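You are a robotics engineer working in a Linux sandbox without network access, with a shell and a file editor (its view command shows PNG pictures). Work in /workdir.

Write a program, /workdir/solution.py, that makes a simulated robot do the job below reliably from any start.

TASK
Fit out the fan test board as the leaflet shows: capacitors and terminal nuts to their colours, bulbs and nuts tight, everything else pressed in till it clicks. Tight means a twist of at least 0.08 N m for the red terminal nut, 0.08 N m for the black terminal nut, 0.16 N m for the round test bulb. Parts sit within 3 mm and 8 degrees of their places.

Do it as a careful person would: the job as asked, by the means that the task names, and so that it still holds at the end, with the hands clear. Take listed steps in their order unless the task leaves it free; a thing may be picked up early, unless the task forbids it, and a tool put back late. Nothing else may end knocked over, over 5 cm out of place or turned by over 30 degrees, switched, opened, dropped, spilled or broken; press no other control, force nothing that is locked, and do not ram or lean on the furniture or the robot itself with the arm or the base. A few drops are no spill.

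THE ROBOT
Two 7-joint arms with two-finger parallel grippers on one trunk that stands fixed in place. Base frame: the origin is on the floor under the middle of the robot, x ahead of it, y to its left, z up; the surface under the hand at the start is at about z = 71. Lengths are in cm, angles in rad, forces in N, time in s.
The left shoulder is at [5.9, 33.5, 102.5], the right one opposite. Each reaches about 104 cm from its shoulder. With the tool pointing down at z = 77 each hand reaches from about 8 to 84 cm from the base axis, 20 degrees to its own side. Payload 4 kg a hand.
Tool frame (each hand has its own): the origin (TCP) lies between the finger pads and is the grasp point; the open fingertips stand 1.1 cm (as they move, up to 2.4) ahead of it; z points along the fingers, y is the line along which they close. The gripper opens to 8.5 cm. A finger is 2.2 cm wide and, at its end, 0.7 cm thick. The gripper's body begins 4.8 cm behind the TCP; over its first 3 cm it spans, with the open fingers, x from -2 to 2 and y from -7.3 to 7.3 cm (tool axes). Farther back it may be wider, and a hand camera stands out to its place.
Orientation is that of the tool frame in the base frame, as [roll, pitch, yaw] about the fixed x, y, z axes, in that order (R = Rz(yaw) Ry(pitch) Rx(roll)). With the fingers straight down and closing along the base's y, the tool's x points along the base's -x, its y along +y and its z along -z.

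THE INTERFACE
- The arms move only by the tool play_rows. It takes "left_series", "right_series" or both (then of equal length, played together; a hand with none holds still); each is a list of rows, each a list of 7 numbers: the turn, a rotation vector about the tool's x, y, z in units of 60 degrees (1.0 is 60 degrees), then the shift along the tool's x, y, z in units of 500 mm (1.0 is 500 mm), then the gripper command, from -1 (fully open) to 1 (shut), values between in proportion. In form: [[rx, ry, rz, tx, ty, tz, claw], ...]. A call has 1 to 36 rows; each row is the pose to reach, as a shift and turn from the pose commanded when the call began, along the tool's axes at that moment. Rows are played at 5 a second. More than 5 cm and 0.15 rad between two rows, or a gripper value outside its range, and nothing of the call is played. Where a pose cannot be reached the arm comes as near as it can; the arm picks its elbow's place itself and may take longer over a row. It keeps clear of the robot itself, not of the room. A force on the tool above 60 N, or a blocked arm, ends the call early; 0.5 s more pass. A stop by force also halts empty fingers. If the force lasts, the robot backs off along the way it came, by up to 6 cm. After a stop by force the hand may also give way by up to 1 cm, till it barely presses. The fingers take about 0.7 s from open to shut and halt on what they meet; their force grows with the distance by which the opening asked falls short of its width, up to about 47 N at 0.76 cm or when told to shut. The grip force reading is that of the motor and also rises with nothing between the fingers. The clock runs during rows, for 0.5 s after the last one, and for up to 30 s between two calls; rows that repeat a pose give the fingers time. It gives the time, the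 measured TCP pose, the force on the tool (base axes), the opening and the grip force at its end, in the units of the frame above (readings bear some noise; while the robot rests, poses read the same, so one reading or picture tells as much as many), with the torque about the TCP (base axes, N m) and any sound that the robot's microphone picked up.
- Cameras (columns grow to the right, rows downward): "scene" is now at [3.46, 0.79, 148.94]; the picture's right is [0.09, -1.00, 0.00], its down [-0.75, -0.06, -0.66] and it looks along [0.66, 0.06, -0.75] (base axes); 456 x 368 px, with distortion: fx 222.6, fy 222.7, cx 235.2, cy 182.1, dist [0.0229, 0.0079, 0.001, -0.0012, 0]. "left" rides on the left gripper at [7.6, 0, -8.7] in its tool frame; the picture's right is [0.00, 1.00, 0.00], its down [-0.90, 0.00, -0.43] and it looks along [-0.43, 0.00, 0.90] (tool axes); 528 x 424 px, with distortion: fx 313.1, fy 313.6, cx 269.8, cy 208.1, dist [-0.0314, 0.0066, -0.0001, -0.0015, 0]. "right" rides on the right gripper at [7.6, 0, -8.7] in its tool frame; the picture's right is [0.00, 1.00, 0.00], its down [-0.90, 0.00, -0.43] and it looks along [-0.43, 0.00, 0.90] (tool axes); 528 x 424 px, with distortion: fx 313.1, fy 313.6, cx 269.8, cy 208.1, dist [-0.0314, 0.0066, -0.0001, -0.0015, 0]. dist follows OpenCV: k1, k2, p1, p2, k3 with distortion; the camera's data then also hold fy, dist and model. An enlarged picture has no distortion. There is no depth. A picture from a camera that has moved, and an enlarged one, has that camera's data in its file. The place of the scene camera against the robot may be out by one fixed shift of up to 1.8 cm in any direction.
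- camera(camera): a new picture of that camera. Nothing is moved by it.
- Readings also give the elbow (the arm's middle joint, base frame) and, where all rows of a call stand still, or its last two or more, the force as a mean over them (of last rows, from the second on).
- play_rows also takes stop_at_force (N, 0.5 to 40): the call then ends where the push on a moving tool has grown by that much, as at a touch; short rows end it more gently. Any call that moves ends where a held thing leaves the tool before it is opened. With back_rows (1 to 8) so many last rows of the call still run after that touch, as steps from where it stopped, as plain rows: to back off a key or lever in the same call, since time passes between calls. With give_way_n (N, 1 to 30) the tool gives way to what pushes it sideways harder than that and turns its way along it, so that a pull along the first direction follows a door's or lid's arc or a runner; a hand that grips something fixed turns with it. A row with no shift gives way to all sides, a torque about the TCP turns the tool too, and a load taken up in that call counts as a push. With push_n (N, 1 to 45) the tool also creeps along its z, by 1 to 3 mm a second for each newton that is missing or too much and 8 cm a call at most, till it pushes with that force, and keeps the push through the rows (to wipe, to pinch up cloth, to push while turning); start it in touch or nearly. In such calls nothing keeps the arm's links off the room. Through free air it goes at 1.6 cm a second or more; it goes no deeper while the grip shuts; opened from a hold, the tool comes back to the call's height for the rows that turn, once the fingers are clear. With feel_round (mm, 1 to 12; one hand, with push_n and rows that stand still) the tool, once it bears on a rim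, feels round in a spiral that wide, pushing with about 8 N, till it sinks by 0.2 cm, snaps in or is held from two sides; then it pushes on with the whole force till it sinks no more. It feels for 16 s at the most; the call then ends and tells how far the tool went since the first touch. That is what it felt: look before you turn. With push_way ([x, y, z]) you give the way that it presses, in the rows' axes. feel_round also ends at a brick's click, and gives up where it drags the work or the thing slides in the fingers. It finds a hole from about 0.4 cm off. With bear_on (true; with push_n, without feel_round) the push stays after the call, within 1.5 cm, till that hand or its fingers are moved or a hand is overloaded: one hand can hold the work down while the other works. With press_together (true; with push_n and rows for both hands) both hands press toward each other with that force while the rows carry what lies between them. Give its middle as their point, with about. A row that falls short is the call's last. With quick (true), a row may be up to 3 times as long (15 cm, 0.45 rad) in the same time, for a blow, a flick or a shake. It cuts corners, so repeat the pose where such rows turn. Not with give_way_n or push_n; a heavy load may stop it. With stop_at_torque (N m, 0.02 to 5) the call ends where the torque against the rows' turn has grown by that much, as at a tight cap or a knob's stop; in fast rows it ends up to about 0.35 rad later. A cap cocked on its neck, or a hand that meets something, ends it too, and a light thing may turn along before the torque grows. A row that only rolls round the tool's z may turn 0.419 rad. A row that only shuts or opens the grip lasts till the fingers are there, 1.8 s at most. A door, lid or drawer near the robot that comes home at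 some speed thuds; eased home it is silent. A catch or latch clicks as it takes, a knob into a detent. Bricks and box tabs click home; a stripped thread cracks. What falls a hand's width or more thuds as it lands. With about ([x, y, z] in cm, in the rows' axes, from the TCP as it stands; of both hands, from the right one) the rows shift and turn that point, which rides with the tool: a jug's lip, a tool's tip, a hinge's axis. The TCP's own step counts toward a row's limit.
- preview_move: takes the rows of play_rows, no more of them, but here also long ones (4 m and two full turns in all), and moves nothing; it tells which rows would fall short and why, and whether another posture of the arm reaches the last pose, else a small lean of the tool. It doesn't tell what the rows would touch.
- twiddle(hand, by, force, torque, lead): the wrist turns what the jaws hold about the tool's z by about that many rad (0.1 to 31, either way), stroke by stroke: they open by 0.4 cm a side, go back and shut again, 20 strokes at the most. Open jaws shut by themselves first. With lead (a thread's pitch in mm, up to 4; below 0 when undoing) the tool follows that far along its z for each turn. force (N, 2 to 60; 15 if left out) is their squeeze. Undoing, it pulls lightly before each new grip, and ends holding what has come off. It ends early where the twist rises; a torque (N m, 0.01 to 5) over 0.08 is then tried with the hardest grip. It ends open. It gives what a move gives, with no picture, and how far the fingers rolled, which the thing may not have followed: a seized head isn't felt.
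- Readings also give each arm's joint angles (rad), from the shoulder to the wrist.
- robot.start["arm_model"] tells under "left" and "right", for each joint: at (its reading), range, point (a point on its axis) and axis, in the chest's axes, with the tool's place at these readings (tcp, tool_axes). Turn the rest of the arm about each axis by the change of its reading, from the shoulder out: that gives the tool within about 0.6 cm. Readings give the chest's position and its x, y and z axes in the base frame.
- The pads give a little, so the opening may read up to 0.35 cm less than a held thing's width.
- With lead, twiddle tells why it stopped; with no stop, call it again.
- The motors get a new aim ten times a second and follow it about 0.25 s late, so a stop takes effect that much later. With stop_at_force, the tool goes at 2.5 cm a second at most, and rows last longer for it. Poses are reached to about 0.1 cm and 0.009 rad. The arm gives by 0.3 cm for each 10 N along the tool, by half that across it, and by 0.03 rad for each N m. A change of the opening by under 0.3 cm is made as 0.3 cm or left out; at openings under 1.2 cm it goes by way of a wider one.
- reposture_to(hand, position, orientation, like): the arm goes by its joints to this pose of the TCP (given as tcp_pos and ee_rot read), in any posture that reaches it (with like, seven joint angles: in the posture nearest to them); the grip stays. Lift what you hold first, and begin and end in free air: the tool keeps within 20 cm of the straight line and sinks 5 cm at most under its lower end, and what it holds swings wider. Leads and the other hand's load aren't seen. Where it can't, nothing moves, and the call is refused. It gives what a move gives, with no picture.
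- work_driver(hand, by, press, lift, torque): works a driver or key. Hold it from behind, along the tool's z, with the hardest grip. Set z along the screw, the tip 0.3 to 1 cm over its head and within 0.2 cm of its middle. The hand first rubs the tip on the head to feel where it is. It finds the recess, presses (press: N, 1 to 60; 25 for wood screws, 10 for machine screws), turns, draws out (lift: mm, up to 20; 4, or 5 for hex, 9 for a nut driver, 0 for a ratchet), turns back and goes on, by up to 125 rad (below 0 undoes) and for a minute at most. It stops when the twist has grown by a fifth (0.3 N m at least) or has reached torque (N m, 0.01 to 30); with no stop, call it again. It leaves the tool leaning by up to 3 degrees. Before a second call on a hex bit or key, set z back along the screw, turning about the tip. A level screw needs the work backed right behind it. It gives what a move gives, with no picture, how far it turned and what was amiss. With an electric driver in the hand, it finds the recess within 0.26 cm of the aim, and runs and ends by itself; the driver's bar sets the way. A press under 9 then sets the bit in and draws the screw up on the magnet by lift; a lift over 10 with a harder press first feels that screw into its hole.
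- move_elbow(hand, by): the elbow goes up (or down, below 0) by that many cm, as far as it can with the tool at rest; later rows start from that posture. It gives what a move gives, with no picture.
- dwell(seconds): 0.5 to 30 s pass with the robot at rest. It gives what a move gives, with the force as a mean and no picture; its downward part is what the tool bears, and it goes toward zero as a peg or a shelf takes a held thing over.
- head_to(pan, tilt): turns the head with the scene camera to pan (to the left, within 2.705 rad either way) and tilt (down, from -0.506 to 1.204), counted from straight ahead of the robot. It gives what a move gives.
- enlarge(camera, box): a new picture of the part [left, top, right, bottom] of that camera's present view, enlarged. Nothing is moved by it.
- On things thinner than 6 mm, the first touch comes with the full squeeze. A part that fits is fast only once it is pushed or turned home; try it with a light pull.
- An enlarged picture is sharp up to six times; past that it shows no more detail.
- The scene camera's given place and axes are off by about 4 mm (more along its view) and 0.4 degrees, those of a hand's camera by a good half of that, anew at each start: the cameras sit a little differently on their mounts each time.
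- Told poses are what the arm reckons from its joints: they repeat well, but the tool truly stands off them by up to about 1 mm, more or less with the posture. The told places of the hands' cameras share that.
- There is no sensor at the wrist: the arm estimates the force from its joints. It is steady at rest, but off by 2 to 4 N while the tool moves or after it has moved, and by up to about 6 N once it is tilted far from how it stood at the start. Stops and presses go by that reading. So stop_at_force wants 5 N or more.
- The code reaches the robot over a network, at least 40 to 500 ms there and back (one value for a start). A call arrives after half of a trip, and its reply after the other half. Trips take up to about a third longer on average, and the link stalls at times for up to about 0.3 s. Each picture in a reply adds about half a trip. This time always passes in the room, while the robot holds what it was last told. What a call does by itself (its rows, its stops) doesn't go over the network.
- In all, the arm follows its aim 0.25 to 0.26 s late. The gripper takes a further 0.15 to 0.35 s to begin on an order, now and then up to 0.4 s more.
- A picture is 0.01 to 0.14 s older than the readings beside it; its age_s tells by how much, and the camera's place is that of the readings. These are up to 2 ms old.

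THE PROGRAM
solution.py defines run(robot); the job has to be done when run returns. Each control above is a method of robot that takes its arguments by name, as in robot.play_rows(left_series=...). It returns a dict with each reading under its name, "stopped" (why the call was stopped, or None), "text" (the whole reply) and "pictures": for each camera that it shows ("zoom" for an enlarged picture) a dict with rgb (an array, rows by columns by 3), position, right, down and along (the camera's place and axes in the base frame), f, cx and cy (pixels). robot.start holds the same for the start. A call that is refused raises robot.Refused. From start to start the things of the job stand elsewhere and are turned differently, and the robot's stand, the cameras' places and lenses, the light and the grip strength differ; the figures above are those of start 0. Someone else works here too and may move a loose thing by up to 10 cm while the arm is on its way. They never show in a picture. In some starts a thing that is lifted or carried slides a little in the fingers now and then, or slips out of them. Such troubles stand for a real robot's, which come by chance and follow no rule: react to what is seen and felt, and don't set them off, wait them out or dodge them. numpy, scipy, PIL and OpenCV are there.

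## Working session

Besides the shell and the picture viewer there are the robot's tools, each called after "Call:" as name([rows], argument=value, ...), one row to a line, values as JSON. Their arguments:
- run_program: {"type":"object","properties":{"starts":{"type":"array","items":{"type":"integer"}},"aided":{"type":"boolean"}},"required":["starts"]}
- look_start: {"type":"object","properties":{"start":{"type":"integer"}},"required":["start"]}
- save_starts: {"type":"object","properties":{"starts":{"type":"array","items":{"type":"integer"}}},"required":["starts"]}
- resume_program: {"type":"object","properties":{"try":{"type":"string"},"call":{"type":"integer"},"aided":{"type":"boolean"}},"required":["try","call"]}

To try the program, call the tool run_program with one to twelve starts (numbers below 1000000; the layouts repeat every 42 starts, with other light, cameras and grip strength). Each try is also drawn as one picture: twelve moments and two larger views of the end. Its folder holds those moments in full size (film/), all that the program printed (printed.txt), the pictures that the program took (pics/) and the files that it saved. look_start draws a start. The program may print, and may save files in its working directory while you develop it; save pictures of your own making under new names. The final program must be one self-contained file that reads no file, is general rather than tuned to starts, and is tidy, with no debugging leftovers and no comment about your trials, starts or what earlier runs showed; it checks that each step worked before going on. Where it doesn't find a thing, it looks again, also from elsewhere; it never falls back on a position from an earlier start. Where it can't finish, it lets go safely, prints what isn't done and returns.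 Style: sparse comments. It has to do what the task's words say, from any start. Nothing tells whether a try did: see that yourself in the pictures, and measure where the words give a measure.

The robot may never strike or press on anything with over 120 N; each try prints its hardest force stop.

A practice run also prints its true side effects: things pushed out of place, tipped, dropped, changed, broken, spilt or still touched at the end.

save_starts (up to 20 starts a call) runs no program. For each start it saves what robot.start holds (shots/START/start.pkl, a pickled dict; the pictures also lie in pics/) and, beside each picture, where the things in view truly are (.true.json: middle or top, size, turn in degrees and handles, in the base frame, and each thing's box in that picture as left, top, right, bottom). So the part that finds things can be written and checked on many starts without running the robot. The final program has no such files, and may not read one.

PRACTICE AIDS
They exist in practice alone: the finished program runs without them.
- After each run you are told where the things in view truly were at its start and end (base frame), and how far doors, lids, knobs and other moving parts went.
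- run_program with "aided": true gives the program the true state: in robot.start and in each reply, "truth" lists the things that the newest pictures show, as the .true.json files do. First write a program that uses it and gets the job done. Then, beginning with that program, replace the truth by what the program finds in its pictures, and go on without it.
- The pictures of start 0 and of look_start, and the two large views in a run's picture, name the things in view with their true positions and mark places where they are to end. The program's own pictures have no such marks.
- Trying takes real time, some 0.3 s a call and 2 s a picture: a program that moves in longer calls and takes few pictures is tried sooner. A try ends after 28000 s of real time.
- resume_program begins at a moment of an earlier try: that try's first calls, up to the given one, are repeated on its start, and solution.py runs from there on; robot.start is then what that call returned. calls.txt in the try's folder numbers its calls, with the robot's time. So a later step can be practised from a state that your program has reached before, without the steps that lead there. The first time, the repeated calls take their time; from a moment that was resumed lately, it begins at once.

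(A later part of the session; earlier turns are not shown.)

```bash
cd /workdir && cat dev/c_vision.py dev/d_arm.py dev/e_bench.py
```

```text
# ---------------------------------------------------------------- vision

def colour_table():
    r, g, b = np.meshgrid(*[np.arange(4.0, 256, 8) + 10] * 3, indexing="ij")
    rg, gb, light = np.log(r / g).ravel(), np.log(g / b).ravel(), np.log((r + g + b) / 3).ravel()
    grain = 3 / np.exp(light) + 0.11 * ((np.maximum(r, g).ravel() - 238) / 16).clip(0, 1)
    table = []
    for u, v, su, sv, dark, bright in PALETTE.values():
        far = ((rg - u) / np.hypot(su, grain)) ** 2 + ((gb - v) / np.hypot(sv, grain)) ** 2
        beyond = np.maximum(np.log(dark + 10) - light, light - np.log(bright + 10)).clip(0) / 0.15
        table.append(1 / (1 + (far / 2.5) ** 2 + beyond ** 2))
    return np.array(table, np.float32)


LIKE = colour_table()
DEBUG = []


def colour_index(rgb):
    k = np.minimum(rgb, 255).astype(np.int32) >> 3
    return (k[..., 0] << 10) + (k[..., 1] << 5) + k[..., 2]


class View:
    """An undistorted picture with its camera's pose and what stood before the lens."""

    def __init__(self, picture, T=None, balance=(1, 1, 1), blinds=()):
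        self.f, self.centre = picture["f"], np.array([picture["cx"], picture["cy"]])
        self.T = told_pose(picture) if T is None else T
        self.blinds = list(blinds)
        rgb = picture["rgb"]
        if "dist" in picture:
            told, wanted = (np.c_[np.diag([self.f, fy, 1])[:, :2], [*self.centre, 1]] for fy in (picture["fy"], self.f))
            rgb = cv2.undistort(rgb, told, np.array(picture["dist"]), None, wanted)
        self.rgb = cv2.GaussianBlur(rgb.astype(np.float32) * np.float32(balance), (0, 0), 0.7)
        self.size = np.array(rgb.shape[1::-1])

    @property
    def eye(self):
        return self.T[:3, 3]

    def project(self, P):
        c = (P - self.eye) @ self.T[:3, :3]
        return c[..., :2] / np.maximum(c[..., 2:], 0.1) * self.f + self.centre

    def shows(self, uv, border=5):
        return ((uv > border) & (uv < self.size - border)).all(-1)

    def sample(self, uv):
        grid = np.float32(uv.reshape(len(uv), -1, 2))
        return cv2.remap(self.rgb, grid, None, cv2.INTER_LINEAR, borderMode=cv2.BORDER_REPLICATE).reshape(
            *uv.shape[:-1], 3)

    def colours(self, P):
        return self.sample(self.project(P)) if len(P) else np.zeros((0, 3))

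    def likeness(self, P, colour):
        return LIKE[colour, colour_index(self.colours(P))]

    def clear(self, P, others, margin=-0.08):
        """Which points are in the picture and hidden by none of the other things."""
        seen = self.shows(self.project(P))
        for shape, T in [*self.blinds, *others]:
            back = inv(T)
            seen[seen] = ~shape.hides(apply(back, P[seen]), apply(back, self.eye), margin)
        return seen


def told_pose(picture):
    return pose(turn(rotvec(np.stack([picture[k] for k in ("right", "down", "along")], 1))), picture["position"])


def in_line(shape, T, view, others):
    """Those of the other things that stand near the line of sight."""
    to = apply(T, shape.middle) - view.eye
    return [(s, U) for s, U in others if U is not T
            and np.linalg.norm(np.cross(apply(U, s.middle) - view.eye, unit(to))) < s.reach + shape.reach]


def open_edges(shape, T, view, others, every):
    eye = apply(inv(T), view.eye)
    P, M, role, _ = shape.contour(eye, every)
    seen = role > 0
    lifted = P[seen] + M[seen] * 0.04 * (role[seen] == 3)[:, None] + unit(eye - P[seen]) * 0.15
    seen[seen] = ~shape.hides(lifted, eye) & view.clear(apply(T, lifted), others)
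    return seen


def find_edges(view, X, M, role, colour, span):
    """For each model edge point, how far out along its normal the picture's edge lies, and how sure that is."""
    pixel = np.linalg.norm(X - view.eye, axis=1).mean() / view.f
    n = int(np.clip(span / pixel, 3, 12))
    step = max(pixel, span / n)
    s = np.arange(-n - 3, n + 4) * step
    uv = view.project(X)
    across = (view.project(X + 0.01 * M) - uv) * 100
    along = unit(across[:, ::-1] * [1, -1]) * 1.5 * step / pixel
    line = uv[:, None] + across[:, None] * s[:, None]
    profile = view.sample(line[:, None] + along[:, None, None] * np.array([-1, 0, 1])[:, None, None]).mean(1)
    rise = np.linalg.norm(profile[:, 2:] - profile[:, :-2], axis=-1)
    a, b, c = rise[:, 1:-3], rise[:, 2:-2], rise[:, 3:-1]
    like = LIKE[colour[:, None], colour_index(profile)]
    inner, outer = np.maximum(like[:, :-6], like[:, 1:-5]), np.minimum(like[:, 6:], like[:, 5:-1])
    tint = (0.15 + 0.85 * inner) * np.where(role[:, None] == 1, 0.15 + 0.85 * outer,
                                            1 - 0.5 * outer * (colour[:, None] > 0))
    contrast = b / (profile[:, 3:-3].mean(-1) + 30)
    worth = ((b >= c) & (b > a)) * tint * ((contrast - 0.03) / 0.15).clip(0, 1)
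    k = (worth * contrast ** 0.3 * np.exp(-0.5 * (s[3:-3] / (0.7 * span + 0.5 * pixel)) ** 2)).argmax(1)
    i = np.arange(len(X))
    offset = s[3:-3][k] + step * (0.5 * (a - c)[i, k] / np.minimum((a - 2 * b + c)[i, k], -1e-6)).clip(-1, 1)
    return offset, worth[i, k] * view.shows(line[i, k + 3]), pixel


def belief(shift_by, turn_by, axes=np.eye(3)):
    """The information matrix of a pose known to within these shifts and turns about the given axes."""
    info = np.zeros((6, 6))
    for k, spread in ((0, shift_by), (3, turn_by)):
        info[k:k + 3, k:k + 3] = axes / (np.ones(3) * spread) ** 2 @ axes.T
    return info


def fit(shape, T, views, spans, info, others=(), every=1, play=0.04, mount=None):
    """Moves the shape onto the pictures' edges. With mount, the cameras' common error is solved for too."""
    first, nudges = T, np.zeros((len(views), 2))
    others = [in_line(shape, T, v, others) for v in views]
    size, drift = 12 + 2 * len(views), np.zeros(6)
    for n, span in enumerate(spans):
        if n % 3 == 0:
            seen = [open_edges(shape, T, v, o, every) for v, o in zip(views, others)]
        centre, rows = apply(T, shape.middle), [np.zeros((0, size + 3))]
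        for k, view in enumerate(views):
            U = moved(T, view.T[:3, :2] @ nudges[k])
            P, M, role, colour = shape.contour(apply(inv(U), view.eye), every)
            use = seen[k] & (role > 0)
            if use.sum() < 3:
                continue
            X, M, axes = apply(U, P[use]), M[use] @ T[:3, :3].T, view.T[:3, :3]
            offset, worth, pixel = find_edges(view, X, M, role[use], colour[use], span)
            row = np.zeros((len(X), size + 3))
            row[:, :3], row[:, 3:6] = M, np.cross(X - centre, M)
            row[:, 6:9], row[:, 9:12] = -M @ axes, -np.cross(X - view.eye, M) @ axes
            row[:, 12 + 2 * k:14 + 2 * k] = M @ axes[:, :2]
            row[:, -3], row[:, -1] = offset, 0.3 * span + 0.5 * pixel
            row[:, -2] = worth * np.where(role[use] == 1, 0.3, 1) * every / (pixel + 0.04 + 0.3 * span) ** 2
            rows.append(row)
        rows = np.vstack(rows)
        J, (offset, worth, scale) = rows[:, :size], rows[:, size:].T
        prior = np.diag(np.r_[np.zeros(6), np.full(6, 1e12 if mount is None else 0), np.full(size - 12, play ** -2)])
        prior[:6, :6] = info
        prior[6:12, 6:12] += 0 if mount is None else mount
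        pull = -prior @ np.r_[centre - apply(first, shape.middle), rotvec(T[:3, :3] @ first[:3, :3].T), drift,
                              nudges.ravel()]
        d, weight = np.zeros(size), worth
        for _ in range(4):
            d = np.linalg.solve(J.T @ (J * weight[:, None]) + prior, J.T @ (weight * offset) + pull)
            weight = worth / (1 + ((offset - J @ d) / scale) ** 2) ** 2
        T = pose(turn(d[3:6]), centre + d[:3]) @ moved(T, -centre)
        nudges += d[12:].reshape(-1, 2)
        if mount is not None:
            drift += d[6:12]
            for view in views:
                view.T = view.T @ pose(turn(d[9:12]), d[6:9])
    return T


def judge(shape, T, views, others=(), colour=None):
    """How well the pictures bear out the shape at this pose, from 0 to 1."""
    edge, skin, spill = np.zeros((3, 2)) + [0, 2]
    for view in views:
        near, eye = in_line(shape, T, view, others), apply(inv(T), view.eye)
        seen = open_edges(shape, T, view, near, 1)
        if seen.sum() < 3:
            continue
        P, M, role, hue = (a[seen] for a in shape.contour(eye))
        X, M = apply(T, P), M @ T[:3, :3].T
        offset, worth, pixel = find_edges(view, X, M, role, hue, 0.12)
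        weight = np.where(role == 1, 0.15, 1)
        edge += weight @ (worth ** 0.5 * np.exp(-(offset / (0.07 + 0.6 * pixel)) ** 2)), weight.sum()
        beside = (X + M * (0.15 + 2 * pixel))[(role == 3) & (hue == colour)]
        beside = beside[view.clear(beside, near)]
        spill += view.likeness(beside, colour).sum(), len(beside)
        P, hue = shape.skin[:, :3], shape.skin[:, 6].astype(int)
        facing = (unit(eye - P) * shape.skin[:, 3:6]).sum(1)
        use = (facing > 0.15) & ~shape.hides(P + unit(eye - P) * 0.1, eye) & view.clear(apply(T, P), near)
        weight = (facing * shape.skin[:, 7])[use]
        skin += weight @ view.likeness(apply(T, P[use]), hue[use]), weight.sum()
    if DEBUG is not None: DEBUG[:] = edge[0] / edge[1], skin[0] / skin[1], spill[0] / spill[1], edge[1]
    return edge[0] / (edge[1] + 3) * skin[0] / skin[1] * (1 - 0.3 * spill[0] / spill[1])


class Cues:
    """Maps of a picture for the search: one for each colour and one for each direction of edge."""

    PAD, BINS = 70, 8

    def __init__(self, view, slack):
        self.view = view
        layers = [LIKE[k, colour_index(view.rgb)] for k in range(len(COLOURS))]
        gx, gy = (cv2.Sobel(view.rgb, cv2.CV_32F, *d, scale=0.25) for d in ((1, 0), (0, 1)))
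        xx, xy, yy = (gx * gx).sum(2), (gx * gy).sum(2), (gy * gy).sum(2)
        strength = ((np.sqrt(xx + yy) / (view.rgb.mean(2) + 30) - 0.04) / 0.25).clip(0, 1)
        heading = 0.5 * np.arctan2(2 * xy, xx - yy)
        for k in range(self.BINS):
            layers.append(strength * np.cos(heading - np.float32(k * np.pi / self.BINS)) ** 8)
        free = np.ones(view.rgb.shape[:2], np.uint8)
        for shape, T in view.blinds:
            for corners in shape.corners:
                if (apply(inv(view.T) @ T, corners)[:, 2] > 1).all():
                    cv2.fillConvexPoly(free, cv2.convexHull(np.int32(view.project(apply(T, corners)))), 0)
        self.free = np.pad(cv2.erode(free, np.ones((5, 5), np.uint8)), self.PAD) > 0
        self.maps = np.stack([np.where(self.free, np.pad(cv2.GaussianBlur(m, (0, 0), slack), self.PAD) * 255, 70)
                              .astype(np.uint8) for m in layers])

    def cells(self, P):
        uv = np.rint(self.view.project(P)).astype(int).clip(-self.PAD, self.view.size + self.PAD - 1) + self.PAD
        return uv[..., 1] * self.free.shape[1] + uv[..., 0]

    def probes(self, shape, R, centre, colour, every):
        """For the shape at centre in each turn R: cells to read, and their weights as edge, skin and surroundings."""
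        view = self.view
        eye = (view.eye - centre) @ R + shape.middle
        P, M, role, hue = shape.contour(eye, every)
        skin = shape.skin[::(every + 1) // 2]
        facing = (unit(eye[:, None] - skin[:, :3]) * skin[:, 3:6]).sum(-1).clip(0) * (skin[:, 6] > 0) * skin[:, 7]
        X, beside, on = (centre + (Q - shape.middle) @ R.transpose(0, 2, 1) for Q in (P, P + 0.45 * M, skin[:, :3]))
        d = view.project(beside) - view.project(X)
        heading = np.rint(np.arctan2(d[..., 1], d[..., 0]) / np.pi * self.BINS).astype(int) % self.BINS
        for Q, layer, weight in ((X, len(COLOURS) + heading, np.array([0, 0.2, 1, 1])[role]),
                                 (on, skin[:, 6].astype(int), facing), (beside, colour, (role == 3) * (hue == colour))):
            weight = np.float32(weight * view.shows(view.project(Q)))
            keep = np.argsort(-weight, 1)[:, :max(1, (weight > 0).sum(1).max())]
            yield (np.take_along_axis(a, keep, 1) for a in (self.cells(Q) + layer * self.free.size, weight))


def scan(shape, colour, R, centres, cues, every, gate=0.0):
    """Scores of the shape for each place of its middle and each turn."""
    scores = np.zeros((len(centres), len(R)), np.float32)
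    cells = np.array([c.cells(centres) for c in cues], int)
    seen = np.array([c.free.take(k) for c, k in zip(cues, cells)])
    like = np.array([c.maps[colour].take(k) for c, k in zip(cues, cells)]) / 255
    likely = np.nonzero((like * seen).sum(0) > gate * np.maximum(seen.sum(0), min(2, len(cues))) - 1e-9)[0]
    tiles = (centres[likely, :2] // 6) @ [1, 1000]
    for tile in np.unique(tiles):
        i = likely[tiles == tile]
        middle, sums = centres[i].mean(0), np.zeros((2, 3, len(i), len(R)), np.float32)
        for c, cell, counts in zip(cues, cells[:, i], seen[:, i] | (gate == 0)):
            if counts.any():
                for n, (probe, weight) in enumerate(c.probes(shape, R, middle, colour, every)):
                    found = c.maps.take((cell[counts] - c.cells(middle))[:, None, None] + probe, mode="clip")
                    sums[0, n, counts] += np.einsum("nkp,kp->nk", found, weight) / 255
                    sums[1, n, counts] += weight.sum(1)
        edge, skin, spill = sums[0] / (sums[1] + 3)
        scores[i] = edge * skin * (1 - 0.5 * spill)
    return scores


def grid(centre, radius, step):
    steps = np.arange(-radius, radius + 1e-6, step)
    return np.stack(np.meshgrid(steps, steps, 0), -1).reshape(-1, 3) + centre


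def locate(shape, colour, T, views, radius, swivel, others=()):
    """Seeks a large level thing within radius and swivel of the pose T; gives its score and its pose."""
    colour, R = COLOURS.index(colour), about(EZ, np.arange(-swivel, swivel + 1, 3) * DEG) @ T[:3, :3]
    centres = grid(apply(T, shape.middle), radius, 0.8)
    scores = scan(shape, colour, R, centres, [Cues(v, 2.0) for v in views], 5)
    found = []
    for _ in range(3):
        n, k = np.unravel_index(scores.argmax(), scores.shape)
        scores[np.linalg.norm(centres - centres[n], axis=1) < 2] = 0
        U = fit(shape, pose(R[k], centres[n] - R[k] @ shape.middle), views, (1.2, 1, 0.7, 0.5, 0.3, 0.2),
                belief((3, 3, 0.05), (0.001, 0.001, 0.1)), others, 2, 0.15)
        found.append((judge(shape, U, views, others, colour), U))
    return max(found, key=lambda f: f[0])


def guesses(kind, places, cues, most):
    """The likeliest poses of a part. Places lists how it may rest, how that leans, and on which ground points."""
    shape, found = kind.shape, []
    for rest, lean, ground in places:
        on_axis = abs(rest[2, 2]) > 0.99
        R = lean @ yaws(360 if on_axis and kind.round else 12, 180 if on_axis else 360) @ rest
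        centres = ground + lean[:, 2] * ((shape.middle - shape.points) @ rest[2]).max()
        scores = scan(shape, kind.colour, R, centres, cues, 3, 0.3)
        alike = np.einsum("aij,bij->ab", R, R) > 1 + 2 * np.cos(40 * DEG)
        for _ in range(most):
            if scores.max(initial=0) < 0.03:
                break
            n, k = np.unravel_index(scores.argmax(), scores.shape)
            found.append((scores[n, k], pose(R[k], centres[n] - R[k] @ shape.middle)))
            scores[np.linalg.norm(centres - centres[n], axis=1) < 1.5] *= ~alike[k]
    best = []
    for _, T in sorted(found, key=lambda f: -f[0]):
        if len(best) < most and all(np.any(np.greater(kind.differ(T, U), (0.7, 0.2))) for U in best):
            best.append(T)
    return best


# ---------------------------------------------------------------- arms

class Slipped(Exception):
    """The held part has left the fingers."""


class Setback(Exception):
    """A step did not work; the part is to be tried afresh."""


def zyz(R):
    return (np.arctan2(R[..., 1, 2], R[..., 0, 2]), np.arccos(R[..., 2, 2].clip(-1, 1)),
            np.arctan2(R[..., 2, 1], -R[..., 2, 0]))


class Linkage:
    """Closed-form kinematics of one arm, taken as ball, hinge and ball."""

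    SWIVELS = np.radians([0, 12, 24, 36, 48, 60, 72])

    def __init__(self, model, chest):
        points, axes = np.array(model["point"]), np.array(model["axis"])
        self.shoulder = np.array([*points[0, :2], points[1, 2]]) + chest
        self.side = np.sign(self.shoulder[1])
        self.upper, self.fore = np.linalg.norm(points[3] - points[1]), np.linalg.norm(points[5] - points[3])
        self.hand = np.linalg.norm(model["tcp"] - points[5])
        self.limits = np.array(model["range"])[:, 1]
        R, self.signs = np.eye(3), []
        for k, (axis, q) in enumerate(zip(axes, model["at"])):
            self.signs.append(np.sign((R.T @ axis)[1 if k % 2 else 2]))
            R = turn(unit(axis) * q) @ R
        self.signs = np.array(self.signs)
        self.mount = R.T @ np.array(model["tool_axes"]).T

    def forward(self, q):
        """The tool's pose, the elbow and the wrist."""
        R, frames = np.eye(3), []
        for k in range(7):
            R = R @ about(EY if k % 2 else EZ, q[..., k] * self.signs[k])
            frames.append(R)
        elbow = self.shoulder + frames[2][..., 2] * self.upper
        wrist = elbow + frames[4][..., 2] * self.fore
        return pose(R @ self.mount, wrist + R[..., 2] * self.hand), elbow, wrist

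    def solve(self, T):
        """For each tool pose, the easiest joint angles and their strain; 1 or more is out of reach."""
        T = np.asarray(T).reshape(-1, 1, 4, 4)
        line = T[..., :3, 3] - T[..., :3, 2] * self.hand - self.shoulder
        length = np.linalg.norm(line, axis=-1, keepdims=True)
        span, line = length.clip(20, self.upper + self.fore - 0.01), line / length
        up = unit(EZ - line * line[..., 2:])
        out = np.cos(self.SWIVELS)[:, None] * up + np.sin(self.SWIVELS)[:, None] * self.side * np.cross(up, line)
        cos = (self.upper ** 2 + span ** 2 - self.fore ** 2) / (2 * self.upper * span)
        u = line * cos + out * np.sqrt(1 - cos ** 2)
        f, n = unit(line * span - u * self.upper), np.cross(out, line)
        U, F = (np.stack([np.cross(n, a), n, a], -1) for a in (u, f))
        q = np.stack([*zyz(U), np.arccos((u * f).sum(-1).clip(-1, 1)),
                      *zyz(np.swapaxes(F, -1, -2) @ T[..., :3, :3] @ self.mount.T)], -1) * self.signs
        room = self.limits - np.abs(q)
        strain = np.max([(length[..., 0] - self.upper - self.fore + 5.5) / 4 + 0 * room[..., 0],
                         (0.45 - room[..., 5]) / 0.35, (0.6 - np.abs(q[..., 5])) / 0.35, (0.4 - room[..., 3]) / 0.3,
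                         (0.65 - room[..., 6]) / 0.45, (0.65 - room[..., 4]) / 0.4, (0.5 - room[..., 1]) / 0.4,
                         (0.35 - np.abs(q[..., 1])) / 0.25], 0).clip(0)
        best = (strain + 0.5 * (self.SWIVELS - 0.1) ** 2).argmin(1)
        rows = np.arange(len(q))
        return q[rows, best], strain[rows, best]


# ---------------------------------------------------------------- what stands where

class Part:
    """One of the twenty parts. T is its pose while it lies loose, bay its pose on the board once it is fitted."""

    def __init__(self, kind):
        self.kind, self.shape = kind, kind.shape
        self.T = self.bay = None
        self.held, self.setbacks = False, 0

    @property
    def centre(self):
        return apply(self.T, self.shape.middle)


def leaflet_shape():
    """The room that the leaflet and its stand take up behind the board."""
    s = Shape()
    s._hull(np.array([(x, y, z) for y in (-25.1, 17.5) for x, z in ((20, -4.5), (20, -3.9), (34.7, 22.8), (42, -4.5))]))
    return s.finish()


LEAFLET = leaflet_shape()


def overlap(kind, T, things):
    """The share of the part's core that lies inside other things."""
    P = apply(T, kind.core)
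    inside = np.zeros(len(P), bool)
    for shape, U in things:
        if np.linalg.norm(apply(U, shape.middle) - P[0]) < shape.reach + 2 * kind.shape.reach:
            inside |= shape.distance(apply(inv(U), P)) < -0.1
    return inside.mean()


class Bench:
    """The board, the two mats and the parts, as last seen."""

    def __init__(self, names):
        self.parts = [Part(KINDS[name]) for name in names]
        self.board = self.origin = None
        self.mats = {}

    @property
    def table(self):
        return self.board[2, 3] - BOARD_HEIGHT

    def fixtures(self):
        return [(BOARD, self.board), (LEAFLET, self.origin), *[(MATS[side], T) for side, T in self.mats.items()],
                *[(p.shape, self.board @ p.bay) for p in self.parts if p.bay is not None]]

    def loose(self):
        return [p for p in self.parts if p.T is not None and p.bay is None and not p.held]

    def things(self, *skip):
        return self.fixtures() + [(p.shape, p.T) for p in self.loose() if p not in skip]

    def grounds(self, centre, radius, on_board):
        """Free points of the table, the mats and perhaps the plate around a spot, grouped by how a part leans there."""
        P = grid([*centre[:2], self.table], radius, 0.25)
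        x, y, _ = apply(inv(self.origin), P).T
        P = P[(x > -23) & (y > -50) & ((x < 20) | (np.abs(y + 3.8) > 21))]
        over = (np.abs(apply(inv(self.board), P)[:, :2]) < (11.3, 16.3)).all(1)
        P[over, 2] = self.board[2, 3]
        P = P if on_board else P[~over]
        for shape, T in self.things():
            if shape.reach < 5:
                near = np.nonzero(np.linalg.norm(P - apply(T, shape.middle), axis=1) < shape.reach)[0]
                P = np.delete(P, near[shape.distance(apply(inv(T), P[near] + 1.1 * EZ)) < 0], 0)
        slopes = []
        for T in self.mats.values():
            beyond = apply(inv(T), P)[:, [0, 1, 0, 1]] * (1, 1, -1, -1) - np.tile(MAT_SIZE, 2) / 2
            for k, out in enumerate((EX, EY, -EX, -EY)):
                edge = (beyond.argmax(1) == k) & (np.abs(beyond[:, k] - 0.5) < 1.2) & (P[:, 2] < T[2, 3])
                slopes.append((about(T[:3, :3] @ np.cross(EZ, out), 18 * DEG),
                               P[edge] + np.outer(MAT_HEIGHT - 0.33 * beyond[edge, k], EZ)))
            P[:, 2] = np.maximum(P[:, 2], T[2, 3] * (beyond.max(1) < 0.2))
        return [(UPRIGHT, P), *slopes]

    def places(self, kind, grounds, fallen):
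        places = [(rest, *ground) for rest in (kind.rests if fallen else kind.usual) for ground in grounds]
        mat = self.mats.get("right" if kind.name == "lens" else "left")
        if kind.in_holder and mat is not None:
            spots = [grid(apply(mat, np.array([*at, kind.in_holder + kind.shape.low[2]])), 1.25 * (kind.name == "link"), 0.25)
                     for at in HOLDERS[kind.name]]
            places.append((UPRIGHT, UPRIGHT, np.vstack(spots)))
        return places

    def settle(self, kind, T, views, others, rough=True):
        """Fits a guess to the pictures that show it; gives its score and its pose."""
        top = apply(T, kind.shape.middle)[None] + 0.5 * EZ
        views = [v for v in views if v.clear(top, [(BOARD, self.board)] * int(top[0, 2] < self.board[2, 3]))[0]]
        if len(views) < 2:
            return None, T
        if rough:
            T = fit(kind.shape, T, views, (0.45, 0.35, 0.25), belief((1, 1, 0.1), (0.025, 0.025, 0.3)), others, 3)
        T = fit(kind.shape, T, views, (0.3, 0.2, 0.15, 0.1), belief((1, 1, 0.4), (0.15, 0.15, 0.3)), others, 2)
        return judge(kind.shape, T, views, others, kind.colour), T

    def sort_out(self, views, centre, radius, wanted, fallen):
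        """Checks the parts that the pictures should show, then seeks the missing ones of the wanted kinds."""
        for part in self.loose():
            score, T = self.settle(part.kind, part.T, views, self.things(part), False)
            if score is not None:
                part.T = T if score > SURE else None
        missing = [p for p in self.parts if p.T is None and p.bay is None and not p.held and p.kind.name in wanted]
        if not missing:
            return
        cues, known, found = [Cues(v, 1.0) for v in views], self.things(), []
        grounds = self.grounds(centre, radius, fallen)
        for kind in dict.fromkeys(p.kind for p in missing):
            count = sum(p.kind is kind for p in missing)
            tries = guesses(kind, self.places(kind, grounds, fallen), cues, 8 + 5 * count + 6 * fallen)
            found += [(*self.settle(kind, T, views, known), kind) for T in tries]
        found = [f for f in found if f[0]]
        while missing and found:
            found.sort(key=lambda f: f[0])
            score, T, kind = found.pop()
            if score < DOUBTFUL:
                break
            part = next((p for p in missing if p.kind is kind), None)
            if part and overlap(kind, T, self.things()) < (0.25 if kind.name == "bulb" else 0.1):
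                part.T = T
                missing.remove(part)
                if DEBUG is not None: part.score = score
        if DEBUG is not None: self.left_over = found
        for part in self.loose():
            part.T = self.settle(part.kind, part.T, views, self.things(part), False)[1]


SURE, DOUBTFUL = 0.3, 0.22
```

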